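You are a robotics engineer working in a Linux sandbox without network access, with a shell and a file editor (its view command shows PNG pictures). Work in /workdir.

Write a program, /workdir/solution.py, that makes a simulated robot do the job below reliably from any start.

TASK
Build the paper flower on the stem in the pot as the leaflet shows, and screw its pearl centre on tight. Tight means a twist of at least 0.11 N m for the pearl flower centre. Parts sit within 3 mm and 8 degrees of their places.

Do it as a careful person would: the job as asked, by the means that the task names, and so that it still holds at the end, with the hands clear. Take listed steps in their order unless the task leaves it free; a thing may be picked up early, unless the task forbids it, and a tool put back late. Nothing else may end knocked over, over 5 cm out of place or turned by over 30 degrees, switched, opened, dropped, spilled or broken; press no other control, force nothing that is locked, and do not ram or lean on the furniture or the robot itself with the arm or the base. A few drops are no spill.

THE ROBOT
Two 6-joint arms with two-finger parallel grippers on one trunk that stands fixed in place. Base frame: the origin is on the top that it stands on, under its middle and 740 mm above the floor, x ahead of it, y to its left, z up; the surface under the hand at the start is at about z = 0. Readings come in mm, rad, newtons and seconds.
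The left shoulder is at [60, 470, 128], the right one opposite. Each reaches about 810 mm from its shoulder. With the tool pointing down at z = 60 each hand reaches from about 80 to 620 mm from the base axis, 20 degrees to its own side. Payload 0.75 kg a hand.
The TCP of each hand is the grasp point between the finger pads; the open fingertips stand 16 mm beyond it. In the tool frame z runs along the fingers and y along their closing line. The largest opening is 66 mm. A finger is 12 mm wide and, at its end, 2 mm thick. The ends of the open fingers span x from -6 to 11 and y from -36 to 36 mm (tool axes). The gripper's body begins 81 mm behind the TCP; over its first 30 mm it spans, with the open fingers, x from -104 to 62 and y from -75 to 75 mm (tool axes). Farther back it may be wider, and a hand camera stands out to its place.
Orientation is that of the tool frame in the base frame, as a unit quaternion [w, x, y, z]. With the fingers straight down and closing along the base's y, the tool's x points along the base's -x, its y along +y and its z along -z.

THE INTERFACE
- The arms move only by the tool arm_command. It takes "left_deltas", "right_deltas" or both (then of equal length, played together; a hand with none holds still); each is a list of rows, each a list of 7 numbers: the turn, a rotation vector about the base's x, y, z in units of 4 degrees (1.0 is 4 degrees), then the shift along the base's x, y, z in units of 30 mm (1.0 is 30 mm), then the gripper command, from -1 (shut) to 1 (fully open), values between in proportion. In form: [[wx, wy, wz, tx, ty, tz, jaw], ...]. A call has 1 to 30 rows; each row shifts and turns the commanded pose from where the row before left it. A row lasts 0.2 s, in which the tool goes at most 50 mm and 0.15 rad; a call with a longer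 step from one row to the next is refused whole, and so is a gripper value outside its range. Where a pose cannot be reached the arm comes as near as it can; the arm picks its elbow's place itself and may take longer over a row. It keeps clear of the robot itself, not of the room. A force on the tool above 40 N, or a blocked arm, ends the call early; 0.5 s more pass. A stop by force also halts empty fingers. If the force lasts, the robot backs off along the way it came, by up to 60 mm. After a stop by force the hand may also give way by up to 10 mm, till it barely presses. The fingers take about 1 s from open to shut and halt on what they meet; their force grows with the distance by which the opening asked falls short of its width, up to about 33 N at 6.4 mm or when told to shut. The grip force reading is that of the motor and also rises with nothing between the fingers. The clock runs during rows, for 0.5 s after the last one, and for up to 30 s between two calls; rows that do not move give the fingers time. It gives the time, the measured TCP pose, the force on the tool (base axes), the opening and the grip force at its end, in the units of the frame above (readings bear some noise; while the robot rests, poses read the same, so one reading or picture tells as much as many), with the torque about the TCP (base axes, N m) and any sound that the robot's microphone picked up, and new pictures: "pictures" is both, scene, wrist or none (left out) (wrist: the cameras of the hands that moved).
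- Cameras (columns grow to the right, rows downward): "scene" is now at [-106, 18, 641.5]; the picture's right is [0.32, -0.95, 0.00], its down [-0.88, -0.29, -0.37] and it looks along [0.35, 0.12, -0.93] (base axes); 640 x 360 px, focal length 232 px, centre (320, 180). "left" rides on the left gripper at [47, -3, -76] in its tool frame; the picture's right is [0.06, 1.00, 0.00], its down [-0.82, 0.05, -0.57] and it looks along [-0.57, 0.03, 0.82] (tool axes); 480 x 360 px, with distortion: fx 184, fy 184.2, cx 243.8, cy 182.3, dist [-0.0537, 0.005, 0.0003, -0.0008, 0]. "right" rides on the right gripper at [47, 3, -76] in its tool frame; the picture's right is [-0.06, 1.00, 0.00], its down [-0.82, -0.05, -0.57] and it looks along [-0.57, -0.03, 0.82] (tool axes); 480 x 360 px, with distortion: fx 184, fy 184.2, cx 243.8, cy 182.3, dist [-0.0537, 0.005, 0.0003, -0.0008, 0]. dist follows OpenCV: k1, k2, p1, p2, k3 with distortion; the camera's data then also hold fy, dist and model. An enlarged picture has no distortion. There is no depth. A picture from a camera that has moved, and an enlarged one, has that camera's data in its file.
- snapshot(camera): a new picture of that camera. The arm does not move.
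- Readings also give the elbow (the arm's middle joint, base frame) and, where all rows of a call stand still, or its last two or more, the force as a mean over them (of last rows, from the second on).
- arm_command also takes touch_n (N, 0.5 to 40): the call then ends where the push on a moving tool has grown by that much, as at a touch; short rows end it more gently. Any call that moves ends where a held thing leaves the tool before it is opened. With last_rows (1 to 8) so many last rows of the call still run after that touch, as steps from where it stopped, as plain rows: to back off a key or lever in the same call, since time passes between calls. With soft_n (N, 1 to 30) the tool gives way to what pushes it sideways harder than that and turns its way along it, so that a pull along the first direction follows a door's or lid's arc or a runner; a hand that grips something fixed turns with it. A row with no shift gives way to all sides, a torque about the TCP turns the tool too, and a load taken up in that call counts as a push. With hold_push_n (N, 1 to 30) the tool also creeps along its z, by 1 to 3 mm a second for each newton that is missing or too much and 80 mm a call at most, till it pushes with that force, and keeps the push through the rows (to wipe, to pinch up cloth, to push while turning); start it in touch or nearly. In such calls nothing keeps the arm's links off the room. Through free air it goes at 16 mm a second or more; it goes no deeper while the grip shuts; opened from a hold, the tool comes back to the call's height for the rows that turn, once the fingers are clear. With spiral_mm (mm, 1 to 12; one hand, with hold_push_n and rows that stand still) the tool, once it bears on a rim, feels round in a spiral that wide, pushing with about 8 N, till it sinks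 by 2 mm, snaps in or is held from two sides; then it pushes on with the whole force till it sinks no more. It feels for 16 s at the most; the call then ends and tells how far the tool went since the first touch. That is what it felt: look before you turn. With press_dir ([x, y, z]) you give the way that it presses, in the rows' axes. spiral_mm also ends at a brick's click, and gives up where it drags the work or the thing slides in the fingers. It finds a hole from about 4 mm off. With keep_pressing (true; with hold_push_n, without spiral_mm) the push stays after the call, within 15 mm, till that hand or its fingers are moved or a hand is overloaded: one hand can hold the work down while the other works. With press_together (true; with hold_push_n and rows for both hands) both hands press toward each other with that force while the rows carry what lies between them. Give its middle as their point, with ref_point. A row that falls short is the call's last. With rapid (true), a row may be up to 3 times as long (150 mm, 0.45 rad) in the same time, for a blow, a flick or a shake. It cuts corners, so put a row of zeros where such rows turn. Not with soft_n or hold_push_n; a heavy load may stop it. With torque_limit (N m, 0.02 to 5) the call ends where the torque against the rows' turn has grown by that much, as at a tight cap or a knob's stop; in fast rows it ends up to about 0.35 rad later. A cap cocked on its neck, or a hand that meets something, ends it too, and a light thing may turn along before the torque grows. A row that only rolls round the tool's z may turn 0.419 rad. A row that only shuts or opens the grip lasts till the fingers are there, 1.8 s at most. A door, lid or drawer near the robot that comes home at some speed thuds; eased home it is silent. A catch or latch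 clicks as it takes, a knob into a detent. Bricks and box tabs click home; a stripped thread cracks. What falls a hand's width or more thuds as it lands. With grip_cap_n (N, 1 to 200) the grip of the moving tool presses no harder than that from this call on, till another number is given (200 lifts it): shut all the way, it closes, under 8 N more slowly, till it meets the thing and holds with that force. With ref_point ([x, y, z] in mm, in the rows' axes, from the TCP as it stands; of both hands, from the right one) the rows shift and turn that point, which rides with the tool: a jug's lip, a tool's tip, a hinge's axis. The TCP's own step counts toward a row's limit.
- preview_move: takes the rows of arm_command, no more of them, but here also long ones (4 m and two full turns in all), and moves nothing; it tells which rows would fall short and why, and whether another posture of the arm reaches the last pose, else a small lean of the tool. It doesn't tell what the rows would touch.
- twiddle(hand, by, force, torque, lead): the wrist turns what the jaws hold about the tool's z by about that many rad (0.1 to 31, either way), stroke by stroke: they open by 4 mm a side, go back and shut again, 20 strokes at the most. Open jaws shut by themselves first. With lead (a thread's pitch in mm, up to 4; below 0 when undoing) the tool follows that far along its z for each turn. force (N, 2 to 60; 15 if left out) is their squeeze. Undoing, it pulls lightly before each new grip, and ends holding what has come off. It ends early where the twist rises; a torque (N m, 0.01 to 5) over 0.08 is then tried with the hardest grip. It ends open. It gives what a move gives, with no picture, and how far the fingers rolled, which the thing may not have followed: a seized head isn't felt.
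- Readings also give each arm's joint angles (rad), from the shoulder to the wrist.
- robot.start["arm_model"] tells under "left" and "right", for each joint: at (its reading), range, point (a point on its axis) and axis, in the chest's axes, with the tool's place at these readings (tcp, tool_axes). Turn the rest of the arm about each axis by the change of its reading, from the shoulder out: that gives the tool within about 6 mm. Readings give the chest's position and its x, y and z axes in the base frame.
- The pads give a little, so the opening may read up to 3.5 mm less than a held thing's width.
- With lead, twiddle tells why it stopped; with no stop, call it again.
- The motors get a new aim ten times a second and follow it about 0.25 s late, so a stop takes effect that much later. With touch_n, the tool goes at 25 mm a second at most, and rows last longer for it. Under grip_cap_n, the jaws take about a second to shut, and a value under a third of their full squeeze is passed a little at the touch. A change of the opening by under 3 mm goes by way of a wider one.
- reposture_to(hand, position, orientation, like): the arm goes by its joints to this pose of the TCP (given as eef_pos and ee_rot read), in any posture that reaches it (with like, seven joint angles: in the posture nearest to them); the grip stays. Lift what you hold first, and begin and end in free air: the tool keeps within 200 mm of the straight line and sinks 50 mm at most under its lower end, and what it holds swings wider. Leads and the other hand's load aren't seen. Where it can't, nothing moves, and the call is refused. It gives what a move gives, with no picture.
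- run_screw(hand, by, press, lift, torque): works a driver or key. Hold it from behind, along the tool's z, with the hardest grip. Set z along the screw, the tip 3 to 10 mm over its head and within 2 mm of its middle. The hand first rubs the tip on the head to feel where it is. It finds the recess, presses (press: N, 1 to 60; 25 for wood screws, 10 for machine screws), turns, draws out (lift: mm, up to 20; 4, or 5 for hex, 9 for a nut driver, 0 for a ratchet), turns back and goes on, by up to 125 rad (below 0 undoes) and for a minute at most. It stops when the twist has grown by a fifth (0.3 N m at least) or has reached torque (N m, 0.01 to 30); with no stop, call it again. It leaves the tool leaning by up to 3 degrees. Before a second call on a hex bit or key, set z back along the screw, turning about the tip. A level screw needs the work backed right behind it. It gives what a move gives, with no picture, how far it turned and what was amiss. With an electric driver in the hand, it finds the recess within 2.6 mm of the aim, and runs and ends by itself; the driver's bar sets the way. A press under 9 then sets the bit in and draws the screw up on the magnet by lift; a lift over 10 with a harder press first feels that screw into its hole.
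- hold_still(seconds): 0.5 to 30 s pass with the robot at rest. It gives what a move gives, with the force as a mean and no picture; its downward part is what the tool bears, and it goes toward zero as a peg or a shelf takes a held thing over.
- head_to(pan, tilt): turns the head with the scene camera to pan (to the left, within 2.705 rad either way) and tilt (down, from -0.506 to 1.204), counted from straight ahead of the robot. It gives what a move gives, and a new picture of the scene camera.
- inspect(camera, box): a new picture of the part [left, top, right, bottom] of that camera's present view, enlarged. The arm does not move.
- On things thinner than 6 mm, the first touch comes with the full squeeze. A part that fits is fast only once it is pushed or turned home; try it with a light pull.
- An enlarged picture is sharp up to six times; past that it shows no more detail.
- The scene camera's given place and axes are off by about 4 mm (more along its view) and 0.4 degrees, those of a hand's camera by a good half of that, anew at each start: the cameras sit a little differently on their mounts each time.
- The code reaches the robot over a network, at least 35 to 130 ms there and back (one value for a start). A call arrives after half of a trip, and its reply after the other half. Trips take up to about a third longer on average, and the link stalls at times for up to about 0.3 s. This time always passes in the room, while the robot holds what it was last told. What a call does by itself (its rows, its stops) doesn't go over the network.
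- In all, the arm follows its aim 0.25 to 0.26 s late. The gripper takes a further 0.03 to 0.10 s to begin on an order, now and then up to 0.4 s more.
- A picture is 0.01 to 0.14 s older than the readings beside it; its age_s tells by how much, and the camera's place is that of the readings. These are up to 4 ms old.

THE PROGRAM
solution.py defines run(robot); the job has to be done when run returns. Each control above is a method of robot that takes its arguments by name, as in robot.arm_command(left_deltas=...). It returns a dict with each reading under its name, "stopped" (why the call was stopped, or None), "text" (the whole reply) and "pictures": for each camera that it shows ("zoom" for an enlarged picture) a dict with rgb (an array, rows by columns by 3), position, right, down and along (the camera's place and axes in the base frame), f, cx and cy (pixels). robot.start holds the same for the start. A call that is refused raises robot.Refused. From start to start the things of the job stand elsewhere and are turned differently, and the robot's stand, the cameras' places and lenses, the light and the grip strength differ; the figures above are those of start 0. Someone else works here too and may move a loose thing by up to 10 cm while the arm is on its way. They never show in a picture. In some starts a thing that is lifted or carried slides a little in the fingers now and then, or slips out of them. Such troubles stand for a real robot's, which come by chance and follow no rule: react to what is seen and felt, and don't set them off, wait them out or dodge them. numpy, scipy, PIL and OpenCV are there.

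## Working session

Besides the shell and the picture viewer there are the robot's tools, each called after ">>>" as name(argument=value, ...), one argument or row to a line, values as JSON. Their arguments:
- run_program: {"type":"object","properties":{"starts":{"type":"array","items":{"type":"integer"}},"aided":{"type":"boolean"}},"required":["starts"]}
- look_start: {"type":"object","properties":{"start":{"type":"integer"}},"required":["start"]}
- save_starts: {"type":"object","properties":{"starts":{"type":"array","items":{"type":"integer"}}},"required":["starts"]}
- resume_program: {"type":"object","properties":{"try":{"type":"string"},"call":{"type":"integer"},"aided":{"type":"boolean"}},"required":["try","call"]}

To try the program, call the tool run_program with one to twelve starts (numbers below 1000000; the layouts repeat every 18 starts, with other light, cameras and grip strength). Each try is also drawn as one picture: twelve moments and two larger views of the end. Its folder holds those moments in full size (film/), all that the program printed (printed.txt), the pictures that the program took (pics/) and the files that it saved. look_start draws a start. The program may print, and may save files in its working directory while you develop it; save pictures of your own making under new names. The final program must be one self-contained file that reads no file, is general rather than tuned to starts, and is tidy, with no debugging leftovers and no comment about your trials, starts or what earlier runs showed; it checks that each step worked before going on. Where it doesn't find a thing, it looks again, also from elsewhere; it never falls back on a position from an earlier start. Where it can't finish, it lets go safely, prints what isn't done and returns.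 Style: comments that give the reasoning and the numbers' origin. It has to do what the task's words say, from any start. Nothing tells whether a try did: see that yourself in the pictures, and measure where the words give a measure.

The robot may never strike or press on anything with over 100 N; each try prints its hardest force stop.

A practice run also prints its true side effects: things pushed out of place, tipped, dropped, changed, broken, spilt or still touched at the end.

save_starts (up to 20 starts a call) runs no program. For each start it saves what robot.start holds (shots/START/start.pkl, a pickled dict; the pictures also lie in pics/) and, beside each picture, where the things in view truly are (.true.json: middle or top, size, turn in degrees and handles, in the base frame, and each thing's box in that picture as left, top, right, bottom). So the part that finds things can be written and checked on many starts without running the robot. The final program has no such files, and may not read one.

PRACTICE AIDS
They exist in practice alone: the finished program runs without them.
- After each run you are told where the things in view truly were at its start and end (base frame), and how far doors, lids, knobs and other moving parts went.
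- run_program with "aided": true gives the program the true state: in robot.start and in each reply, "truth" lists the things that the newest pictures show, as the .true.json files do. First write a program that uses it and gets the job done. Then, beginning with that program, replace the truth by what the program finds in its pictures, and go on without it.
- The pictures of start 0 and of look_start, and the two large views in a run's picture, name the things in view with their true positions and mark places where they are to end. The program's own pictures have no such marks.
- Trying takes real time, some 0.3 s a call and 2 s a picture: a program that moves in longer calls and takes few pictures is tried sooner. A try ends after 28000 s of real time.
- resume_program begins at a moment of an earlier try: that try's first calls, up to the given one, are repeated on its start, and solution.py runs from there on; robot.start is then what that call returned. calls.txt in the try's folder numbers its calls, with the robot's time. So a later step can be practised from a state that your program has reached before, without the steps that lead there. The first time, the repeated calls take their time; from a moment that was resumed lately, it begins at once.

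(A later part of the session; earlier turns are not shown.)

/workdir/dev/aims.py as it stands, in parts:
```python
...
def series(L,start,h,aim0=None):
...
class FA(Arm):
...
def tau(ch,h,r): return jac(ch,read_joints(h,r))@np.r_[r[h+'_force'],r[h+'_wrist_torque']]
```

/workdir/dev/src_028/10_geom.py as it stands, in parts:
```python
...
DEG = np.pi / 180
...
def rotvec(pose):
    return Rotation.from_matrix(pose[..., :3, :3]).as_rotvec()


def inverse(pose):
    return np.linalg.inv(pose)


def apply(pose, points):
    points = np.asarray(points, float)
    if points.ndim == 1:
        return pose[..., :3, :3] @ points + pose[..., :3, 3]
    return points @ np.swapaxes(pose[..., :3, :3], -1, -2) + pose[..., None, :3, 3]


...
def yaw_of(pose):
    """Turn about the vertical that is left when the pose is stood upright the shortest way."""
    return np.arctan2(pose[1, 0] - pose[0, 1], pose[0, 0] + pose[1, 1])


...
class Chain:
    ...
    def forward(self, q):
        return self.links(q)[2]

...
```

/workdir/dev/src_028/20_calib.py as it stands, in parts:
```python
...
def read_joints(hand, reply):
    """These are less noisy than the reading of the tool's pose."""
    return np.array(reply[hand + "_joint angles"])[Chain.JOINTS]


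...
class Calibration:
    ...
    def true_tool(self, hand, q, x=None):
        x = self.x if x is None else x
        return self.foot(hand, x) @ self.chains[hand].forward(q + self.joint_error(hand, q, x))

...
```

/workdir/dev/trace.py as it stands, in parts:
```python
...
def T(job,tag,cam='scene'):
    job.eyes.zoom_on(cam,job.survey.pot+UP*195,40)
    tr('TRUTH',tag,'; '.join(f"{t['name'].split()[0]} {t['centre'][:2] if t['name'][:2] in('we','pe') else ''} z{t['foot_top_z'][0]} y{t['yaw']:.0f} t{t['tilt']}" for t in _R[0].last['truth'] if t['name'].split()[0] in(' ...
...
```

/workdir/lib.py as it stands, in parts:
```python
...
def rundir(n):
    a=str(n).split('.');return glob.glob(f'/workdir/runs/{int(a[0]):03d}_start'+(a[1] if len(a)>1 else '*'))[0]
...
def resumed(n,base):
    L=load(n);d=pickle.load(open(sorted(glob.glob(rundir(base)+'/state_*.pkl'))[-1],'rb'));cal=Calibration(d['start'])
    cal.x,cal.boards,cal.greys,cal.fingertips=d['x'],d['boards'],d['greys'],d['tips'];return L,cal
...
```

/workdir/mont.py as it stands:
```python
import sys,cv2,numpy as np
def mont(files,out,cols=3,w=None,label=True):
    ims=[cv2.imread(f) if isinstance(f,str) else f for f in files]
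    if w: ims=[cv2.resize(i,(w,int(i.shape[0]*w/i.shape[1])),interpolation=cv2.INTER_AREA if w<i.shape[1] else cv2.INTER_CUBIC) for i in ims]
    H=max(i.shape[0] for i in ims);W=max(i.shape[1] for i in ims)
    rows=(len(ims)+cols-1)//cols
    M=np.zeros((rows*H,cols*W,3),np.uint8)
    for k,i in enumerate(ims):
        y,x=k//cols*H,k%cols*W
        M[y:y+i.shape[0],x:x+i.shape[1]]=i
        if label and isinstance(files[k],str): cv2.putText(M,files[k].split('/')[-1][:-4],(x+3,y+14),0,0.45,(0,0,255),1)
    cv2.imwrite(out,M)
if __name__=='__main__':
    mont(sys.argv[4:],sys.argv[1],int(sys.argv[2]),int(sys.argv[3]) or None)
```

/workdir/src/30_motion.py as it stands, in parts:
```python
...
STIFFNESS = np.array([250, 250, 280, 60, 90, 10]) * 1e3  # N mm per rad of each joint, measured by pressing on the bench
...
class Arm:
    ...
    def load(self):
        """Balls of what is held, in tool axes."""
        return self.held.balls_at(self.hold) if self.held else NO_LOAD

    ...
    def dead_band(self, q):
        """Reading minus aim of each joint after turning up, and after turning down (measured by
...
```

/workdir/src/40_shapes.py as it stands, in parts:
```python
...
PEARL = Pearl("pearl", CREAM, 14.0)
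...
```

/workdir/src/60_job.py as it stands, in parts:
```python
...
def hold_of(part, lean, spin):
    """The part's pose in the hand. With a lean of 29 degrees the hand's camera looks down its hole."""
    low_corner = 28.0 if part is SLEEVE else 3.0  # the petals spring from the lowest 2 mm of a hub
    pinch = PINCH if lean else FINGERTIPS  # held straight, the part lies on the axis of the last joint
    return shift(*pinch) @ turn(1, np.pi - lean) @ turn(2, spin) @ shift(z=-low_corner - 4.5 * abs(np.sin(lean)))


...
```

View /tmp/a.png

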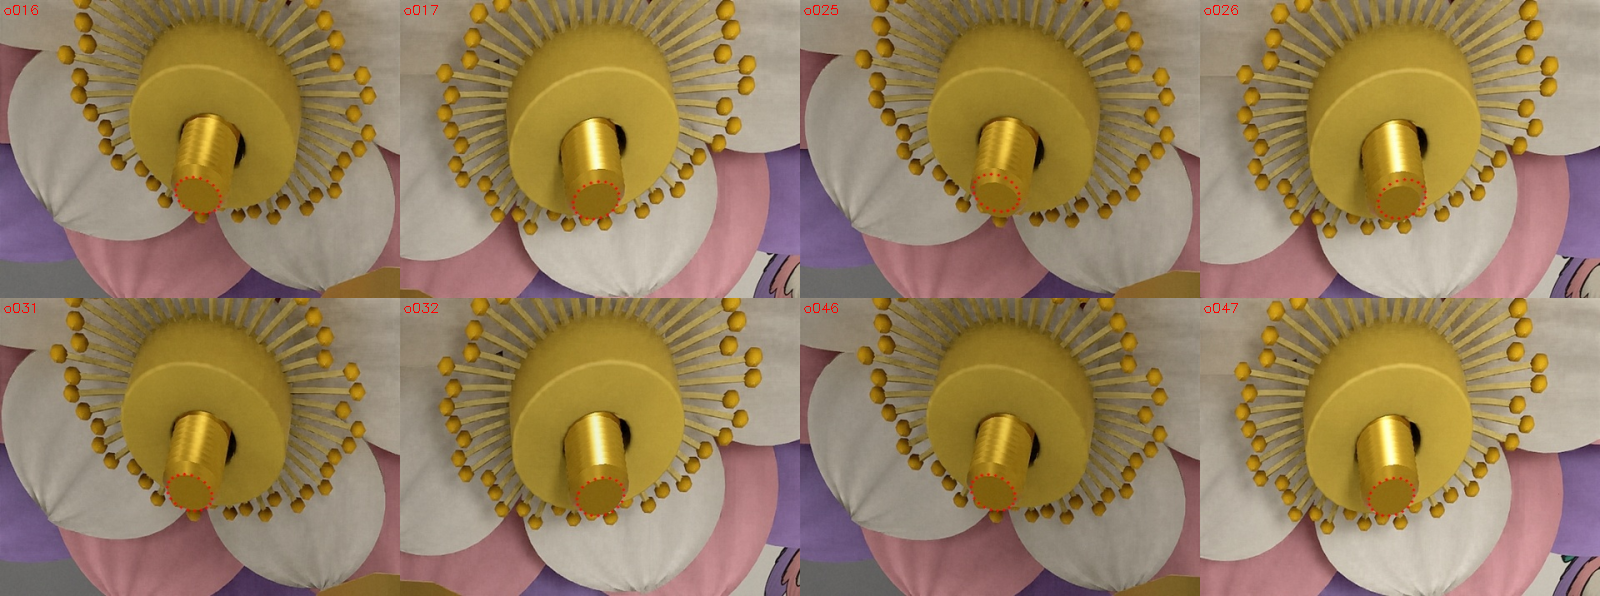

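```bash
cd /workdir && cat > /tmp/a.py <<'E'
from lib import *
L,cal=resumed(30,'16.2')
for i in list(range(486,520))+list(range(528,570))+list(range(586,620)):
    k,kw,r=L[i]
    if k=='arm_command':
        q=read_joints('left',r);T=cal.true_tool('left',q)
        print(i,'hand',apply(T,[4,0,19]).round(1),'yaw %.1f'%(yaw_of(T@hold_of(PEARL,-34*DEG,0))/DEG),'F',r['left_force'],'M',r['left_wrist_torque'],'w',r['left_gripper_width'],end=' ')
        if L[i+1][0]!='inspect':print()
    elif k=='inspect':
        t={t['name'].split()[0]:t for t in r['truth']}
        try:print('pot',t['weighted']['centre'][:2],t['weighted']['yaw'],t['weighted']['tilt'],'rel',round(t['pearl']['yaw']-t['weighted']['yaw']))
        except Exception as e:print()
E
./py /tmp/a.py
```

```text
486 hand [399.1   8.1 186.1] yaw 6.0 F [-7.4, 13.8, -5.3] M [-0.01, 0.13, 0.0] w 39.2 
487 hand [399.4   7.6 186.2] yaw 5.9 F [-4.1, 8.5, -0.7] M [0.09, 0.2, 0.1] w 26.3 
488 hand [399.9   6.3 186.6] yaw -4.2 F [4.9, -15.1, 7.0] M [0.3, -0.01, 0.19] w 26.0 pot [401.0, 9.0] 114.0 0 rel -13
490 hand [400.1   6.5 186.3] yaw -18.6 F [4.6, -12.3, 6.0] M [0.14, 0.06, 0.16] w 26.0 pot [401.0, 9.0] 114.0 0 rel -28
492 hand [400.2   6.9 186.3] yaw -33.8 F [5.2, -11.6, 5.0] M [0.19, 0.07, 0.13] w 26.0 pot [401.0, 9.0] 114.0 0 rel -43
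494 hand [400.3   7.5 185.6] yaw -49.2 F [6.3, -9.7, 5.6] M [0.34, 0.17, 0.06] w 26.0 pot [401.0, 9.0] 114.0 0 rel -58
496 hand [400.5   7.5 185.8] yaw -64.1 F [-9.3, 10.6, -0.3] M [-0.24, -0.22, 0.08] w 26.0 pot [401.0, 9.0] 114.0 0 rel -73
498 hand [401.1   7.4 185.6] yaw -79.2 F [-11.9, 11.2, 0.3] M [-0.14, -0.18, 0.05] w 26.0 pot [401.0, 9.0] 114.0 0 rel -88
500 hand [400.9   7.  186.4] yaw -94.1 F [-12.9, 11.3, 0.0] M [-0.02, -0.25, 0.16] w 26.0 pot [401.0, 9.0] 114.0 0 rel -103
502 hand [401.6   7.4 185.8] yaw -103.9 F [-13.5, 13.5, 0.2] M [0.03, -0.18, 0.15] w 26.0 pot [401.0, 9.0] 114.0 0 rel -113
504 hand [402.3   7.3 185.4] yaw -113.8 F [-15.9, 14.2, 0.3] M [-0.06, -0.18, 0.19] w 26.0 pot [402.0, 9.0] 113.0 0 rel -122
506 hand [402.8   6.7 185.3] yaw -114.3 F [-16.5, 14.7, -10.8] M [-0.31, -0.1, 0.09] w 26.0 
507 hand [404.6   6.  189.5] yaw -114.2 F [-2.9, 2.4, -2.6] M [0.08, -0.02, 0.02] w 39.2 
508 hand [401.8   5.4 191.8] yaw 5.7 F [-6.9, 16.4, -5.8] M [-0.22, -0.02, -0.16] w 39.2 
509 hand [402.7   4.  197.7] yaw 5.2 F [-0.2, -0.5, -0.3] M [0.13, 0.08, 0.05] w 39.2 pot [401.0, 9.0] 113.0 0 rel -122
511 hand [401.3   5.1 192.2] yaw 5.5 F [-0.2, -1.9, 2.7] M [0.01, -0.04, -0.01] w 39.2 
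512 hand [401.    7.1 183.7] yaw 5.8 F [-4.6, 7.9, -0.9] M [-0.22, -0.09, -0.14] w 39.2 
513 hand [401.5   9.3 187.6] yaw 6.3 F [-7.3, 15.9, -5.9] M [-0.25, -0.05, -0.15] w 39.2 
514 hand [401.4   8.  187.4] yaw 6.2 F [2.1, -5.6, 4.0] M [0.24, 0.08, 0.15] w 39.2 
515 hand [401.1   7.8 187.2] yaw 6.2 F [-2.3, 5.6, 0.5] M [0.1, -0.04, 0.05] w 26.3 
516 hand [404.1   7.9 187.6] yaw -3.6 F [5.8, -13.9, 7.3] M [0.33, -0.01, 0.3] w 26.3 pot [404.0, 10.0] 110.0 0 rel -129
518 hand [404.    7.8 187.3] yaw -4.0 F [-7.6, 11.3, -8.7] M [-0.02, -0.15, -0.01] w 26.3 
519 hand [405.5   7.1 192.5] yaw -3.8 F [-5.2, 11.5, -5.9] M [-0.25, -0.06, -0.14] w 39.2 
528 hand [402.3   8.5 186.5] yaw -3.9 F [-1.4, 1.7, 0.7] M [0.06, 0.12, 0.03] w 39.2 
529 hand [402.9   9.2 187.4] yaw -3.9 F [-2.1, 3.2, -0.4] M [-0.05, 0.09, 0.03] w 39.2 
530 hand [403.5   8.7 187.8] yaw -3.9 F [1.5, -3.5, 2.5] M [0.09, 0.21, 0.11] w 26.3 
531 hand [403.    8.4 187.1] yaw -7.5 F [4.6, -12.7, 10.3] M [0.15, 0.1, 0.31] w 26.3 pot [404.0, 11.0] 110.0 0 rel -132
533 hand [402.8   8.4 187.6] yaw -11.6 F [5.1, -13.9, 9.3] M [0.2, 0.01, 0.29] w 26.3 pot [404.0, 11.0] 110.0 0 rel -136
535 hand [403.8   8.6 188.1] yaw -15.0 F [3.5, -10.9, 9.8] M [0.22, 0.0, 0.31] w 26.3 pot [404.0, 11.0] 110.0 0 rel -140
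537 hand [403.2   8.3 187.3] yaw -19.1 F [4.7, -11.4, 9.2] M [0.25, 0.02, 0.31] w 26.0 pot [404.0, 11.0] 110.0 0 rel -143
539 hand [403.4   8.2 186.9] yaw -22.7 F [3.8, -10.7, 10.5] M [0.1, 0.07, 0.35] w 26.0 pot [404.0, 11.0] 110.0 0 rel -147
541 hand [403.4   8.5 187.1] yaw -26.9 F [4.3, -11.8, 9.9] M [0.22, -0.05, 0.42] w 26.0 pot [404.0, 11.0] 110.0 0 rel -150
543 hand [402.8   8.3 187.5] yaw -30.7 F [4.9, -11.2, 9.7] M [0.24, 0.12, 0.41] w 26.3 pot [404.0, 11.0] 110.0 0 rel -152
545 hand [406.    9.3 187.2] yaw -35.0 F [1.4, -3.4, 19.0] M [0.21, 0.15, 0.28] w 26.3 pot [406.0, 11.0] 106.0 0 rel -153
547 hand [406.    9.7 187.1] yaw -38.3 F [2.1, -6.8, 15.0] M [0.26, -0.02, 0.48] w 26.3 pot [407.0, 12.0] 105.0 0 rel -154
549 hand [409.1  10.9 186.3] yaw -42.6 F [2.5, -1.0, 17.4] M [0.23, 0.0, 0.28] w 26.3 pot [409.0, 12.0] 102.0 0 rel -154
551 hand [410.1  11.6 186. ] yaw -46.1 F [1.2, 0.5, 16.7] M [0.17, 0.01, 0.3] w 26.3 pot [411.0, 13.0] 100.0 0 rel -154
553 hand [410.4  11.9 184.7] yaw -50.1 F [3.1, -0.8, 16.7] M [0.27, 0.03, 0.33] w 26.3 pot [412.0, 13.0] 99.0 0 rel -155
555 hand [410.7  12.8 184.1] yaw -54.1 F [4.0, -2.1, 14.6] M [0.22, -0.03, 0.3] w 26.3 pot [412.0, 12.0] 98.0 0 rel -155
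557 hand [410.6  13.  184.1] yaw -58.3 F [-2.0, 5.7, 9.5] M [-0.2, -0.35, 0.25] w 26.3 pot [413.0, 12.0] 98.0 0 rel -155
559 hand [410.4  14.2 182.8] yaw -62.4 F [-2.6, 7.6, 7.5] M [-0.18, -0.42, 0.19] w 25.8 pot [413.0, 12.0] 98.0 0 rel -155
561 hand [410.6  15.3 183. ] yaw -66.1 F [-4.2, 8.2, 7.5] M [-0.17, -0.36, 0.27] w 25.5 pot [413.0, 12.0] 97.0 0 rel -154
563 hand [410.6  16.  182.5] yaw -69.8 F [-4.5, 11.8, 6.8] M [-0.13, -0.38, 0.33] w 25.5 pot [413.0, 12.0] 97.0 0 rel -155
565 hand [410.2  16.  182.6] yaw -74.0 F [-5.8, 12.4, 6.7] M [-0.14, -0.41, 0.37] w 25.5 pot [413.0, 12.0] 97.0 0 rel -155
567 hand [412.6  13.4 183. ] yaw -78.0 F [-5.5, 11.1, 2.5] M [-0.16, -0.28, 0.2] w 25.2 pot [414.0, 9.0] 93.0 0 rel -155
569 hand [412.   16.8 180.5] yaw -82.3 F [0.3, 7.4, 9.4] M [0.04, -0.33, 0.16] w 0.6 
pot [414.0, 8.0] 90.0 0 rel -157
587 hand [412.8   6.3 189.7] yaw -20.0 F [-0.8, 2.2, -2.9] M [-0.28, -0.09, -0.09] w 38.9 
588 hand [411.9   5.6 190.2] yaw -20.1 F [1.0, -3.3, -0.1] M [0.0, -0.02, 0.0] w 26.0 
589 hand [410.7   6.5 190.6] yaw -29.2 F [7.9, -15.1, 5.6] M [0.31, -0.02, 0.41] w 26.0 pot [414.0, 8.0] 90.0 0 rel -157
591 hand [411.7   8.4 190.2] yaw -43.6 F [6.2, -8.8, 5.9] M [0.35, 0.08, 0.12] w 25.2 pot [416.0, 8.0] 87.0 0 rel -157
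593 hand [416.6  11.  190.2] yaw -57.7 F [-7.6, 11.6, 0.2] M [-0.08, -0.31, 0.21] w 24.1 pot [421.0, 6.0] 77.0 0 rel -157
595 hand [416.4  11.1 190.7] yaw -57.6 F [0.2, 0.4, -0.5] M [-0.18, -0.02, 0.08] w 23.5 
596 hand [416.9  11.4 190.7] yaw -57.6 F [0.7, -0.3, -1.1] M [-0.05, 0.04, 0.01] w 38.6 
597 hand [412.9   5.1 191. ] yaw -28.1 F [-5.6, 12.1, -5.4] M [-0.25, -0.02, -0.09] w 38.6 
598 hand [412.1   4.8 190. ] yaw -28.1 F [-1.3, 2.5, -3.6] M [-0.19, -0.19, -0.05] w 38.6 pot [421.0, 6.0] 77.0 0 rel -157
600 hand [418.7   4.5 194. ] yaw -28.7 F [1.4, -3.4, 0.9] M [0.19, 0.24, 0.1] w 38.6 
601 hand [419.6   4.6 195.2] yaw -28.7 F [-4.3, 6.8, -4.1] M [-0.2, 0.01, -0.03] w 38.6 
602 hand [421.8   3.9 197.4] yaw -28.9 F [0.6, -1.8, 0.8] M [0.11, 0.12, 0.03] w 38.6 
603 hand [420.5   4.  196.5] yaw -28.8 F [-3.1, 5.2, -3.9] M [-0.17, -0.16, -0.08] w 38.6 
604 hand [420.5   4.  196.5] yaw -28.8 F [2.9, -5.0, 2.3] M [0.1, 0.12, 0.03] w 26.0 
605 hand [419.5   4.9 196.7] yaw -32.5 F [9.1, -14.3, 10.4] M [0.27, -0.05, 0.23] w 26.0 pot [421.0, 6.0] 77.0 0 rel -158
607 hand [419.4   4.  195. ] yaw -36.3 F [2.0, -6.7, 19.1] M [0.16, 0.05, 0.14] w 26.0 pot [421.0, 6.0] 77.0 0 rel -158
609 hand [420.3   4.  193.5] yaw -39.7 F [3.5, -6.9, 18.9] M [0.12, 0.02, 0.36] w 26.3 pot [421.0, 6.0] 76.0 0 rel -157
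611 hand [419.8   4.3 192.6] yaw -43.7 F [1.6, -5.2, 17.7] M [0.16, 0.04, 0.38] w 26.3 pot [421.0, 6.0] 76.0 0 rel -157
613 hand [419.9   5.1 190.5] yaw -47.8 F [1.6, -5.2, 16.9] M [0.2, 0.03, 0.31] w 26.6 pot [421.0, 6.0] 75.0 0 rel -157
615 hand [421.4   6.2 190.5] yaw -51.7 F [3.2, -4.8, 16.7] M [0.21, 0.05, 0.3] w 26.6 pot [423.0, 7.0] 73.0 0 rel -158
617 hand [421.3   6.1 190.5] yaw -51.8 F [-2.9, 1.5, -0.7] M [-0.1, -0.29, 0.05] w 26.3 
618 hand [421.2   6.2 191.8] yaw -51.8 F [-3.4, 3.4, -3.4] M [-0.09, -0.19, -0.03] w 39.5 pot [423.0, 7.0] 73.0 0 rel -158
```

```bash
cd /workdir && d=runs/030_start2; ./py mont.py /tmp/a.png 3 520 $d/o074.jpg $d/o078.jpg $d/o083.jpg
```

```text
(no output)
```

View /tmp/a.png

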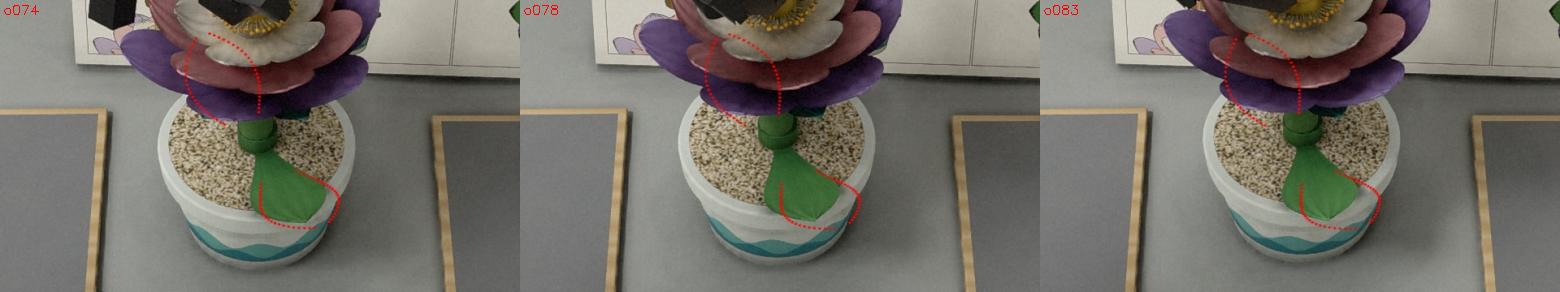

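```bash
cd /workdir && cat dev/aims.py
```

```text
from lib import *
def series(L,start,h,aim0=None):
    ch=Chain(start,h);q=read_joints(h,L[0][2]);P=ch.forward(q if aim0 is None else aim0);out=[]
    for i,(k,kw,r) in enumerate(L):
        if k=='arm_command' and h+'_deltas' in kw:
            A=[ch.solve(P)]
            for row in kw[h+'_deltas']:
                P=P.copy();P[:3,:3]=Rotation.from_rotvec(np.array(row[:3])*4*DEG).as_matrix()@P[:3,:3];P[:3,3]+=np.array(row[3:6])*30;A.append(ch.solve(P))
            q2=read_joints(h,r);out.append((i,np.array(A),q,q2,r));q=q2
    return ch,out
class FA(Arm):
    def __init__(s,ch): s.chain=ch
def jac(ch,q):
    P=ch.forward(q);Ps=ch.forward(q+np.eye(6)*1e-4);return np.c_[(Ps-P)[:,:3,3]/1e3,rotvec(Ps@inverse(P))]*1e4
def tau(ch,h,r): return jac(ch,read_joints(h,r))@np.r_[r[h+'_force'],r[h+'_wrist_torque']]
```

```bash
cd /workdir && cat > /tmp/a.py <<'E'
import sys;sys.path.insert(0,'/workdir/dev')
from aims import *
L,cal=resumed(30,'16.2');d=pickle.load(open(rundir('16.2')+'/state_7.pkl','rb'))
ch,S=series(L,d['start'],'left',d['arms'][0][1]);fa=FA(ch)
np.set_printoptions(precision=0,linewidth=200)
for i,A,q0,q,r in S:
    if 476<=i<=487 or 504<=i<=530:
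        lo,hi=fa.dead_band(q)
        print(i,len(A)-1,'daim',((A[-1]-A[0])*1e3).round().astype(int),'dq',((q-q0)*1e3).round().astype(int),'lag',((q-A[-1])*1e3).round().astype(int),'band2',(lo[1]*1e3).round(),(hi[1]*1e3).round(),'b3',(lo[2]*1e3).round(),(hi[2]*1e3).round(),'bend %.2f/%.2f'%(q[2]-ch.crank,A[-1][2]-ch.crank),'z %.1f'%apply(cal.true_tool('left',q),[4,0,19])[2], [l[:50] for l in r['text'].split('\n') if not l.startswith(('left','chest','head','right','clock'))][:2])
E
./py /tmp/a.py
```

```text
477 2 daim [  2  -8 -29   3  16   8] dq [  0  17 -35  -5  23   9] lag [  2  57 -61  -7  44  19] band2 6.0 49.0 b3 -3.0 13.0 bend 0.53/0.59 z 191.8 []
478 2 daim [0 0 0 0 0 0] dq [ 0  0 -7  2  0  0] lag [  2  57 -68  -5  44  19] band2 6.0 49.0 b3 -3.0 13.0 bend 0.53/0.59 z 194.3 []
479 27 daim [  398     6    27 -1115   -17  2464] dq [  389   -28    63 -1098   -49  2419] lag [ -7  23 -32  12  12 -26] band2 6.0 49.0 b3 -3.0 13.0 bend 0.59/0.62 z 192.1 []
480 2 daim [ -7 -11 -18   7   2 -17] dq [ -2   2 -23   0   5 -16] lag [ -2  35 -37   5  15 -25] band2 6.0 49.0 b3 -3.0 13.0 bend 0.57/0.60 z 198.6 []
482 2 daim [ 0 26  0  8 19  0] dq [ 0  9  0  5 10  0] lag [ -2  19 -37   2   6 -25] band2 6.0 49.0 b3 -3.0 13.0 bend 0.57/0.60 z 192.5 []
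483 2 daim [ 0  9  0  5 11  0] dq [ 0 10  0  5 13  0] lag [ -2  20 -37   2   9 -25] band2 6.0 49.0 b3 -3.0 13.0 bend 0.57/0.60 z 185.7 []
484 2 daim [  0 -13   0   4   9   0] dq [ 0  0 -2  4 17  0] lag [ -2  33 -39   2  16 -25] band2 6.0 49.0 b3 -3.0 13.0 bend 0.56/0.60 z 185.3 []
485 2 daim [ 0  0  0 -3 -6  0] dq [ 0  0  0  3 -2  2] lag [ -2  33 -39   7  20 -23] band2 6.0 49.0 b3 -3.0 13.0 bend 0.56/0.60 z 185.1 []
486 2 daim [ 0  0  0 -3 -4  0] dq [ 0  0 -3  0  0  0] lag [ -2  33 -42  10  24 -23] band2 6.0 49.0 b3 -3.0 13.0 bend 0.56/0.60 z 186.1 []
487 2 daim [0 0 0 0 0 0] dq [ 0  0  0  0 -3  0] lag [ -2  33 -42  10  21 -23] band2 6.0 49.0 b3 -3.0 13.0 bend 0.56/0.60 z 186.2 []
504 3 daim [ -18   87 -149   39  146 -139] dq [ -17   98 -169   38  155 -130] lag [  3  36 -64  -3  44  26] band2 6.0 49.0 b3 -3.0 13.0 bend 0.59/0.65 z 185.4 []
506 2 daim [  1  -4 -38  -1  23  16] dq [  0  19 -35   0  25   3] lag [  2  59 -62  -2  47  13] band2 6.0 49.0 b3 -3.0 13.0 bend 0.55/0.61 z 185.3 []
507 2 daim [0 0 0 0 0 0] dq [ -2   0 -12   2   0   0] lag [  0  59 -74   0  47  13] band2 6.0 49.0 b3 -3.0 13.0 bend 0.54/0.61 z 189.5 []
508 27 daim [  391    11     9 -1088     3  2462] dq [  387   -30    61 -1081   -39  2430] lag [ -4  18 -22   7   5 -20] band2 6.0 49.0 b3 -3.0 13.0 bend 0.60/0.62 z 191.8 []
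509 2 daim [ -4 -15  -8   2  -5 -10] dq [  0   2 -21  -1   6 -14] lag [ -1  35 -36   4  16 -24] band2 6.0 49.0 b3 -3.0 13.0 bend 0.58/0.61 z 197.7 []
511 2 daim [ 0 26  0  7 19  0] dq [ 0  9 -2  5 12  0] lag [ -1  19 -37   2   9 -23] band2 6.0 49.0 b3 -3.0 13.0 bend 0.58/0.61 z 192.2 []
512 2 daim [ 0 11  0 -9 11  0] dq [-1 12  4  0  9  0] lag [ -1  20 -33  10   7 -23] band2 6.0 49.0 b3 -3.0 13.0 bend 0.58/0.61 z 183.7 []
513 2 daim [  0 -13   0  -2   5   0] dq [  0   0 -11  -7  15  -2] lag [ -1  33 -44   6  17 -25] band2 6.0 49.0 b3 -3.0 13.0 bend 0.57/0.61 z 187.6 []
514 2 daim [ 0  0  0  8 -3  0] dq [ 0  0  0  3 -5  3] lag [ -1  33 -44   1  16 -22] band2 6.0 49.0 b3 -3.0 13.0 bend 0.57/0.61 z 187.4 []
515 2 daim [0 0 0 0 0 0] dq [0 0 0 2 0 0] lag [ -1  33 -44   3  16 -22] band2 6.0 49.0 b3 -3.0 13.0 bend 0.57/0.61 z 187.2 []
516 4 daim [ -19 -114  156   41 -157 -140] dq [ -23  -91  154   46 -150 -134] lag [ -6  56 -46   8  23 -16] band2 6.0 48.0 b3 -3.0 13.0 bend 0.72/0.77 z 187.6 []
518 2 daim [ -5  24 -33   2  13  -7] dq [ -3   0  -2  10   0 -11] lag [ -4  32 -15  16  10 -20] band2 6.0 48.0 b3 -3.0 13.0 bend 0.72/0.74 z 187.3 []
519 2 daim [0 0 0 0 0 0] dq [  0   0 -14  -5   4   0] lag [ -4  32 -29  11  14 -20] band2 6.0 48.0 b3 -3.0 13.0 bend 0.71/0.74 z 192.5 []
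520 3 daim [  9 -52  62 -13 -46  30] dq [  7 -24  61 -12 -51  27] lag [ -6  60 -30  12   9 -23] band2 6.0 48.0 b3 -3.0 13.0 bend 0.77/0.80 z 188.4 []
521 2 daim [ -5  29 -18   5  -1 -13] dq [ -2   0 -14   7   0 -13] lag [ -3  31 -26  13   9 -23] band2 6.0 48.0 b3 -3.0 13.0 bend 0.76/0.78 z 192.7 []
523 2 daim [ 0 24  0  0 13  0] dq [ 0 14 -7 -2 17  0] lag [ -3  22 -33  11  13 -23] band2 6.0 48.0 b3 -3.0 13.0 bend 0.75/0.78 z 186.5 []
524 2 daim [  0 -10   0  -3  22   0] dq [ 0  0 -2  0 21 -1] lag [ -3  31 -35  14  13 -24] band2 6.0 48.0 b3 -3.0 13.0 bend 0.75/0.78 z 186.1 []
525 2 daim [ 0  0  0 -3 -2  0] dq [ 0  0 -3  0  2 -2] lag [ -3  31 -38  18  17 -26] band2 6.0 48.0 b3 -3.0 13.0 bend 0.74/0.78 z 187.1 []
526 2 daim [ 0  0  0 -3 -2  0] dq [  0   0   0 -11  -3   2] lag [ -3  31 -38  10  16 -24] band2 6.0 48.0 b3 -3.0 13.0 bend 0.74/0.78 z 188.4 []
527 2 daim [ 0  0  0 12  0  0] dq [ 0  0  0 14  0  0] lag [ -3  31 -38  12  16 -24] band2 6.0 48.0 b3 -3.0 13.0 bend 0.74/0.78 z 186.9 []
528 2 daim [ 0  0  0 -6  1  0] dq [ 0  1  0 -1  0  0] lag [ -3  32 -38  16  15 -24] band2 6.0 48.0 b3 -3.0 13.0 bend 0.74/0.78 z 186.5 []
529 2 daim [ 0  1  0 -5  1  0] dq [ 0  0 -2 -4  3 -2] lag [ -3  31 -40  17  17 -26] band2 6.0 48.0 b3 -3.0 13.0 bend 0.74/0.78 z 187.4 []
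530 2 daim [0 0 0 0 0 0] dq [ 0  0  0 -2 -3  0] lag [ -3  31 -40  15  14 -26] band2 6.0 48.0 b3 -3.0 13.0 bend 0.74/0.78 z 187.8 []
```

```bash
cd /workdir && cat > /tmp/a.py <<'E'
import sys;sys.path.insert(0,'/workdir/dev')
from aims import *
import matplotlib;matplotlib.use('Agg');import matplotlib.pyplot as plt
E
./py /tmp/a.py 2>&1 | tail -1; cat > /tmp/a.py <<'E'
import sys;sys.path.insert(0,'/workdir/dev')
from aims import *
L,cal=resumed(30,'16.2');d=pickle.load(open(rundir('16.2')+'/state_7.pkl','rb'))
ch,S=series(L,d['start'],'left',d['arms'][0][1]);fa=FA(ch)
np.set_printoptions(precision=2,linewidth=200)
for i,A,q0,q,r in S:
    if i<60 or 504<=i<=530:
        lo,hi=fa.dead_band(q)
        t=tau(ch,'left',r)
        print(i,len(A)-1,'dq',np.clip((q-q0)*1e3,-99,99).round().astype(int),'lag-mid',((q-A[-1]-(lo+hi)/2)*1e3).round().astype(int),'tau/k',(t/STIFFNESS*1e6).round().astype(int),'bend %.2f'%(q[2]-ch.crank),'fk',(ch.forward(q)[:3,3]-r['left_eef_pos']).round(1))
E
./py /tmp/a.py
```

```text
ModuleNotFoundError: No module named 'matplotlib'
6 30 dq [ 99  99 -99  99  99 -99] lag-mid [ -1 -18  -3  -4  -1   4] tau/k [ 1  5 13 -7 28  1] bend 0.80 fk [-0.2 -0.1  0.3]
7 1 dq [ 0  0 -1  0  0  0] lag-mid [ -1 -18  -4  -4  -1   4] tau/k [ 1  2  6 -2 16  3] bend 0.79 fk [ 0.  -0.2  0.6]
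9 6 dq [-30  91  47  46 -70 -61] lag-mid [  3 -22  -4  -4   1   3] tau/k [ 0 -3  1  0 10  4] bend 0.84 fk [0.1 0.1 0.4]
10 2 dq [0 2 0 0 0 0] lag-mid [0 2 0 0 0 0] tau/k [ 1  5  6 -4  8  2] bend 0.84 fk [-0.   0.3 -0.5]
12 13 dq [  0 -16 -99  48  99  99] lag-mid [  0 -25  10  -4 -10  -1] tau/k [ 5  6 13 -1 36  5] bend 0.38 fk [ 0.4 -0.1  0.5]
13 30 dq [-99 -99  99 -99 -99  99] lag-mid [ 10  14 -12   1   7   1] tau/k [  0   0  -8   2 -11  -3] bend 1.74 fk [ 0.3  0.3 -0.1]
14 1 dq [-4 -4  5  0 -2  2] lag-mid [ 6 10 -7  1  5  3] tau/k [  1  -1  -9   5 -12  -3] bend 1.74 fk [ 0.2  0.3 -0. ]
25 27 dq [ 99  99 -99  99 -99 -99] lag-mid [ -1 -20   3  -8   6   9] tau/k [ 2  3 13 -8 32  2] bend 0.96 fk [ 0.6 -0.1  0.1]
27 6 dq [-22  75  57  52 -85 -99] lag-mid [  5 -24  -6  -9  -2   4] tau/k [ 2 -7 -3  5  2 -2] bend 1.02 fk [-0.2 -0.3  0.6]
28 2 dq [-2  2  0  2  0 -3] lag-mid [-2  2  0  1 -1 -2] tau/k [ 1  3  2 -1  1 -2] bend 1.02 fk [-0.5 -0.2  0.4]
30 7 dq [  0  23  30   9 -49 -16] lag-mid [  0 -23  -8  -7   3   3] tau/k [ 0 -7 -5  5 -1  3] bend 1.05 fk [ 0.1 -0.3  0.2]
31 2 dq [ 0  0  0 -2  0  0] lag-mid [ 0  0  0 -3 -1  1] tau/k [ 1  4  5 -4  8 -1] bend 1.05 fk [ 0.1 -0.4  0.1]
32 2 dq [ 0  0  0 -2  0  0] lag-mid [ 0  0  0 -5 -1  1] tau/k [2 1 4 1 9 1] bend 1.05 fk [ 0.4 -0.  -0.2]
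33 18 dq [  3 -61 -99   7  99  99] lag-mid [ -1 -19   1 -11  -2   3] tau/k [ 6  8 14 -5 38  0] bend 0.46 fk [ 0.2 -0.1 -0.2]
34 19 dq [-99 -99  99 -99 -99  99] lag-mid [  2  28 -18   4  15  -5] tau/k [ -1  -3 -15   1 -41   1] bend 0.71 fk [-0.7 -0.1  0.1]
35 2 dq [-51  -1   2  -2  -4   3] lag-mid [  1  27 -16   2  11  -2] tau/k [ -1  -2 -14   0 -40  -2] bend 0.71 fk [ 0.3 -0.   0. ]
36 2 dq [ 0  0  0 -2  2  0] lag-mid [ 0  3 -5 -3  6  1] tau/k [ 0 -3 -5  2 -8 -2] bend 0.71 fk [ 0.4  0.2 -0.5]
38 3 dq [99 -2  2  4 -2  0] lag-mid [ -2  26 -14  -3  11   1] tau/k [ -1   3  -4  -2 -17   0] bend 0.71 fk [ 0.1  0.3 -0.1]
39 2 dq [ 0  0 -4  0  6  0] lag-mid [ 0  3 -9 -1 10  1] tau/k [ 1  5  7  1 12 -1] bend 0.71 fk [0.2 0.3 0.1]
41 2 dq [  0  12 -62   0  47   2] lag-mid [  0 -20   6  -1  -3  -4] tau/k [ 2  6 12  0 28 -2] bend 0.64 fk [0.3 0.4 0.2]
42 22 dq [-99 -99  99 -48  99 -25] lag-mid [ 5 11 -9  0 -1  2] tau/k [  0   0  -7   1 -15  -4] bend 1.74 fk [-0.5  0.1  0. ]
46 17 dq [ 99  99  99 -99 -99  99] lag-mid [ -1 -18 -10  10   9  -8] tau/k [ 0 -6 -5 -4  0  5] bend 1.87 fk [ 0.1 -0.1 -0. ]
47 8 dq [ -3  79  53 -66 -99  89] lag-mid [  3 -22  -7  12   6 -18] tau/k [ 1 -6 -5 -3  0  3] bend 1.92 fk [-0.4  0.1  0.1]
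48 2 dq [0 0 0 4 4 0] lag-mid [-1  0 -2  8  5 -4] tau/k [-1  4  5  3  3 -2] bend 1.92 fk [-0.3  0.3 -0.1]
49 2 dq [ 0  3  0 -6 -9 -4] lag-mid [ -1 -21  -2  15   5  -8] tau/k [-1 -2  2  3  9  9] bend 1.92 fk [-0.2  0.4 -0.3]
50 2 dq [ 0  2  0 -5  3 -3] lag-mid [ -1 -20  -2  16  -2 -11] tau/k [-1 -2  4  4  6  8] bend 1.92 fk [-0.5  0.3 -0.6]
51 2 dq [ 0  7 -2 -7  0  0] lag-mid [ -1 -19  -4  12  10 -11] tau/k [-2 -2  4  2 11  5] bend 1.92 fk [-0.  -0.3  0.4]
52 2 dq [  0   4   0   0 -10   3] lag-mid [ -1 -20  -4   4   4  -8] tau/k [-1 -2  2 -1  9 -5] bend 1.92 fk [-0.1 -0.3 -0. ]
53 2 dq [2 6 0 4 9 7] lag-mid [  1 -19  -3   2   2  -1] tau/k [-3  0  5  0  9 -4] bend 1.92 fk [-0.1 -0.3  0.4]
54 2 dq [ 0  6  0 -4  0 -5] lag-mid [  1 -19  -3  12  12  -6] tau/k [-1 -2  3  3  9 10] bend 1.92 fk [-0.1 -0.3  0.2]
55 2 dq [  0   7   0  -9 -11   0] lag-mid [  1 -19  -3   9  10  -6] tau/k [ 0 -3  2  4  8 11] bend 1.92 fk [-0.1 -0.2  0. ]
56 2 dq [ 0  0  0 -1 -3  0] lag-mid [  1 -21  -3   7   6  -6] tau/k [ 0 -5 -2 -1  5  5] bend 1.92 fk [-0.3 -0.4  0.2]
57 2 dq [ 0  0  0 -2  0  5] lag-mid [  1 -21  -3  -5  -7  -1] tau/k [-1 -7 -5 -6 -5  1] bend 1.92 fk [ 0.  -0.5  0.4]
58 2 dq [ 0  0 -2  7  7  0] lag-mid [  1 -24  -5  -2  -3  -1] tau/k [-1 -7 -1 -3  3  1] bend 1.91 fk [-0.1 -0.3  0.2]
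59 2 dq [0 1 0 2 0 0] lag-mid [  1 -23  -5   0   1  -1] tau/k [-1 -6  0 -2  4 -2] bend 1.91 fk [-0.4 -0.2 -0.4]
504 3 dq [-17  98 -99  38  99 -99] lag-mid [  4   9 -69  -3  43  26] tau/k [ 8 -8  9  5 44  6] bend 0.59 fk [ 0.5  0.2 -0.6]
506 2 dq [  0  19 -35   0  25   3] lag-mid [  2  32 -67  -2  45  13] tau/k [ 9 16 21 -9 49 -4] bend 0.55 fk [ 0.1 -0.  -0.8]
507 2 dq [ -2   0 -12   2   0   0] lag-mid [  0  32 -79   0  45  13] tau/k [ 2  5  5 -4 10  2] bend 0.54 fk [-0.1 -0.  -0.3]
508 27 dq [ 99 -30  61 -99 -39  99] lag-mid [ -4  -9 -27   7   3 -20] tau/k [-9  6 14  5 38 -1] bend 0.60 fk [ 0.5  0.2 -0.1]
509 2 dq [  0   2 -21  -1   6 -14] lag-mid [  0   8 -41   4  14 -24] tau/k [ 1  1  1  2  1 -3] bend 0.58 fk [ 0.3  0.4 -0.1]
511 2 dq [ 0  9 -2  5 12  0] lag-mid [  0  -9 -42   2   7 -23] tau/k [ 3 -6 -4 -2 -5 -1] bend 0.58 fk [ 0.1  0.1 -0. ]
512 2 dq [-1 12  4  0  9  0] lag-mid [ -1  -8 -38  10   5 -23] tau/k [-2 -2  4  2 17  1] bend 0.58 fk [-0.5 -0.2 -1. ]
513 2 dq [  0   0 -11  -7  15  -2] lag-mid [ -1   6 -49   6  16 -25] tau/k [-7  7 14  6 37  1] bend 0.57 fk [-0.3 -0.3 -0.3]
514 2 dq [ 0  0  0  3 -5  3] lag-mid [ -1   5 -49   1  14 -22] tau/k [  3  -6  -6  -5 -11  -1] bend 0.57 fk [ 0.1 -0.2 -0. ]
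515 2 dq [0 0 0 2 0 0] lag-mid [ -1   5 -49   3  14 -22] tau/k [-3 -3  2 -5 14 -1] bend 0.57 fk [-0.  -0.  -0.1]
516 4 dq [-23 -91  99  46 -99 -99] lag-mid [ -5  29 -51   8  21 -16] tau/k [  7 -11 -16  -9 -32   7] bend 0.72 fk [ 0.4 -0.   0.3]
518 2 dq [ -3   0  -2  10   0 -11] lag-mid [ -3   5 -20  16   8 -20] tau/k [-1 15 18 14 32  0] bend 0.72 fk [ 0.  -0.  -0.1]
519 2 dq [  0   0 -14  -5   4   0] lag-mid [ -3   5 -34  11  12 -20] tau/k [-5  8 13  7 27  2] bend 0.71 fk [-0.1  0.3  0.2]
520 3 dq [  7 -24  61 -12 -51  27] lag-mid [ -6  33 -35  12   7 -23] tau/k [  8  -3 -15  -1 -40   2] bend 0.77 fk [ 0.1  0.2 -0.1]
521 2 dq [ -2   0 -14   7   0 -13] lag-mid [ -3   5 -31  13   8 -23] tau/k [-3  5 11  6 24  2] bend 0.76 fk [-0.5 -0.4 -0.2]
523 2 dq [ 0 14 -7 -2 17  0] lag-mid [ -3  -5 -38  11  12 -23] tau/k [-7  2  9  0 24  1] bend 0.75 fk [-0.2 -0.4  0. ]
524 2 dq [ 0  0 -2  0 21 -1] lag-mid [ -3   5 -40  14  11 -24] tau/k [-6  7 13  6 29  2] bend 0.75 fk [-0.4 -0.4  0.2]
525 2 dq [ 0  0 -3  0  2 -2] lag-mid [ -3   5 -43  18  16 -26] tau/k [-5  5 13  7 31  4] bend 0.74 fk [-0.3 -0.2 -0.2]
526 2 dq [  0   0   0 -11  -3   2] lag-mid [ -3   5 -43  10  15 -24] tau/k [  2  -7  -8  -5 -14   0] bend 0.74 fk [-0.1  0.1 -0.1]
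527 2 dq [ 0  0  0 14  0  0] lag-mid [ -3   5 -43  12  14 -24] tau/k [-3  2  5  1 15 -1] bend 0.74 fk [-0.4 -0.  -0.2]
528 2 dq [ 0  1  0 -1  0  0] lag-mid [ -3   6 -43  16  14 -24] tau/k [ 0 -2  1  1  5 -1] bend 0.74 fk [-0.3 -0.1 -0.4]
529 2 dq [ 0  0 -2 -4  3 -2] lag-mid [ -3   5 -45  17  16 -26] tau/k [-1  0  2  3  8  5] bend 0.74 fk [-0.1 -0.3 -0.1]
530 2 dq [ 0  0  0 -2 -3  0] lag-mid [ -3   5 -45  15  13 -26] tau/k [ 2 -4 -4 -1 -7  5] bend 0.74 fk [0.1 0.1 0.2]
```

```bash
cd /workdir && cat > /tmp/a.py <<'E'
import sys;sys.path.insert(0,'/workdir/dev')
from aims import *
L,cal=resumed(30,'16.2');d=pickle.load(open(rundir('16.2')+'/state_7.pkl','rb'))
ch,S=series(L,d['start'],'left',d['arms'][0][1]);fa=FA(ch)
np.set_printoptions(precision=1,linewidth=200)
for i,A,q0,q,r in S:
    if len(A)>9:
        lo,hi=fa.dead_band(q);dd=A[-1]-A[-4];lag=q-A[-1]
        ex=np.where(dd>.003,lo,np.where(dd<-.003,hi,np.clip(lag,lo,hi)));e=lag-ex
        P=ch.forward(A[-1]+e);P0=ch.forward(A[-1])
        print(i,len(A)-1,'err',(e*1e3).round().astype(int),'bend %.2f'%(q[2]-ch.crank),(P-P0)[:3,3],rotvec(P@inverse(P0))*1e3)
E
./py /tmp/a.py
```

```text
6 30 err [  2   3 -11  -1   3   0] bend 0.80 [-0.5 -1.8  1.3] [-4.  -1.8 -3.3]
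12 13 err [ 0 -3  2 -1 -6  2] bend 0.38 [ 0.2 -0.7  0.7] [-5.7 -3.3  4.3]
13 30 err [ 7  3 -4 -2  3  5] bend 1.74 [ 0.4 -0.9  0.6] [ 0.8  2.  -2.2]
25 27 err [ 2  1 -6 -4  2  5] bend 0.96 [-0.2 -0.7  0.8] [ 0.5 -4.3  1.3]
33 18 err [ 2  2 -7 -7  2  7] bend 0.46 [ 0.3 -0.4  0.2] [ 2.  -7.8  4.8]
34 19 err [ -1   8 -10   1  11  -1] bend 0.71 [ 0.4 -0.  -1.6] [ 6.9  5.2 -1.1]
42 22 err [ 2  0 -1 -3  3  0] bend 1.74 [-0.5  0.1  0.2] [ 2.6  2.6 -1.4]
46 17 err [ 2 -1 -3  7  5 -4] bend 1.87 [-1.3 -0.5  0.7] [ 0.2  4.1 -0.1]
62 16 err [ 2 -3 -3  3  4  3] bend 1.74 [-0.9 -1.1  1.2] [-3.3 -1.4 -0.9]
64 17 err [ 4 -2 -3 11  6 -8] bend 1.80 [-2.4 -0.6  0.8] [ 0.7  7.6 -1.7]
73 17 err [ 0  0 -5 11  4 -1] bend 1.42 [-1.8 -0.6  0.4] [-4.5 10.2  1.5]
74 17 err [  0   8 -19  -2  14   1] bend 0.71 [ 0.8 -0.1  1.6] [3.4 0.4 0.9]
82 22 err [ 5  2 -7 -5  9  0] bend 1.74 [-0.8 -0.1  1.5] [ 4.   4.6 -3.8]
86 21 err [  4   3 -11  -2   8   0] bend 0.72 [-1.3 -1.2  1.7] [ 1.7 -1.9 -3.8]
94 22 err [ 19   4  -4 -11   6  10] bend 1.74 [ 0.1 -1.5  0.2] [ 7.   6.7 -6.2]
98 17 err [ 1  2 -4 11  6 -9] bend 1.87 [-1.3 -0.1 -0.3] [3.8 8.4 0.3]
112 16 err [13 -1 -4 -7  3 10] bend 1.74 [-0.5 -1.   1.5] [ 4.  -1.9 -0.8]
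114 17 err [ 1 -3 -2  9  2 -4] bend 1.80 [-1.3 -0.2  0.9] [-3.4  5.8  1.7]
123 17 err [ 0 -1 -8  0  5  1] bend 1.40 [ 0.2 -0.5  2.7] [-4.9 -2.   2.8]
124 17 err [ -1  10 -26   2  19  -2] bend 0.69 [ 0.5 -0.5  2.5] [ 2.6  2.2 -3. ]
132 22 err [  2   3 -10  -4  12   3] bend 1.74 [-0.9  0.3  2.1] [2.4 5.2 1.6]
136 21 err [  0   6 -22   6  21   0] bend 0.69 [-1.3 -0.3  3.3] [ 0.8  6.9 -3. ]
163 12 err [  2   9 -37   0  21   3] bend 0.38 [-0.7 -0.7  6. ] [-4.2 -6.7 -8.2]
166 20 err [-2  1 -8  3  7 -1] bend 1.74 [-0.2 -0.1  2.2] [-2.1 -0.5 -0. ]
170 21 err [ 2  3 -9  0  6 -2] bend 0.97 [-0.3 -1.   1.3] [ 0.6 -0.8 -3. ]
182 21 err [ 2 -9 -4  0 -2  7] bend 0.59 [-0.9 -0.9  6.6] [-9.  -7.6  4.9]
185 22 err [  1   2 -11  11  13  -7] bend 0.97 [-1.7 -0.5  1.4] [ 0.9  9.3 -1.5]
189 21 err [  2  -3 -18  -1   9   5] bend 0.56 [-0.7 -0.4  7. ] [-6.  -8.1 -2.2]
192 27 err [  4   5 -18   2  13  -3] bend 0.57 [-2.  -1.4  2.7] [-2.2  1.7  0.1]
197 26 err [  3  -2 -17  -3   8   5] bend 0.59 [-0.6 -0.9  6. ] [-4.3 -9.4 -2.4]
200 27 err [  1   5 -20   4  12  -9] bend 0.57 [-0.9 -0.9  3. ] [-1.6  3.3 -2.3]
206 26 err [  2  -2 -16   3   5   6] bend 0.61 [-0.8 -1.8  6.4] [-9.7 -5.6 -0.4]
209 27 err [  2  -1 -10   3   3  -7] bend 0.58 [-0.9 -1.2  3.2] [-4.7 -0.2 -5.9]
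217 26 err [  4  -4 -14  -2   5   5] bend 0.55 [-1.7 -1.5  6.3] [-6.2 -8.7 -2.3]
220 28 err [  0   7 -25   9  12  -9] bend 0.58 [-0.4 -1.7  3. ] [-6.1  5.6 -2.5]
226 26 err [  2   4 -28  -3  14   9] bend 0.61 [-0.1 -1.1  6.4] [-3.3 -6.7 -2.1]
229 27 err [  0   8 -26   7  14 -10] bend 0.58 [-0.3 -1.3  3.2] [-3.4  4.9 -1.8]
235 26 err [  4   2 -27  -2  17   8] bend 0.61 [-1.5 -1.3  7.1] [-3.1 -5.4 -5.5]
238 27 err [  2   4 -19   2   5 -11] bend 0.59 [-0.5 -2.2  3.4] [-3.7 -1.3 -8.9]
245 26 err [  3   4 -28   1  16   5] bend 0.62 [-1.1 -1.7  6.6] [-6.1 -4.8 -7.3]
248 27 err [  2   4 -17   4   3 -13] bend 0.59 [-0.7 -2.7  2.6] [ -4.    0.2 -11.6]
254 26 err [  5  14 -49  -2  29  10] bend 0.58 [-1.  -2.5  6.9] [ -1.1  -5.4 -11.4]
257 27 err [  1  13 -37   5  16 -13] bend 0.58 [ 0.1 -2.7  4. ] [-5.1  2.1 -3.6]
285 27 err [ -2   3 -17   4   2 -12] bend 0.60 [ 0.9 -1.5  3.6] [-6.6 -1.  -7.6]
311 27 err [  0   8 -30   4  10 -11] bend 0.59 [ 0.6 -2.4  4.7] [-8.2 -0.8 -4.8]
342 27 err [ -2  12 -37   7  14 -18] bend 0.60 [ 1.1 -2.5  4.1] [-4.8  3.1 -6.9]
371 27 err [ -2  10 -32   7  10 -18] bend 0.59 [ 1.1 -2.5  4.3] [-5.7  1.5 -9.4]
397 27 err [ -2  10 -32   7   8 -22] bend 0.59 [ 1.  -3.   4.4] [ -5.5   1.3 -13.6]
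424 27 err [  0  12 -38   2  11 -19] bend 0.60 [ 1.4 -3.   5.4] [-5.3 -3.1 -9.8]
452 27 err [  0  10 -32   4   7 -16] bend 0.61 [ 0.8 -3.5  4.6] [ -7.6  -2.1 -10.9]
479 27 err [ -4  16 -45   8  14 -22] bend 0.59 [ 2.4 -3.1  4.5] [-6.5  2.4 -8.4]
508 27 err [ -1  12 -35   3   7 -16] bend 0.60 [ 1.7 -3.5  4.6] [-8.3 -3.2 -8.7]
573 19 err [ 9  5  2  4  3 12] bend 1.74 [ 0.2 -2.5 -1.7] [-8.2  9.4  1.6]
577 21 err [-1  8 -8  9  6 -3] bend 0.92 [-0.2 -1.7 -1.9] [ 0.3  8.7 -2.8]
621 21 err [8 1 1 9 5 7] bend 1.74 [-0.7 -3.3 -0.8] [-10.7   6.4  -4.3]
```

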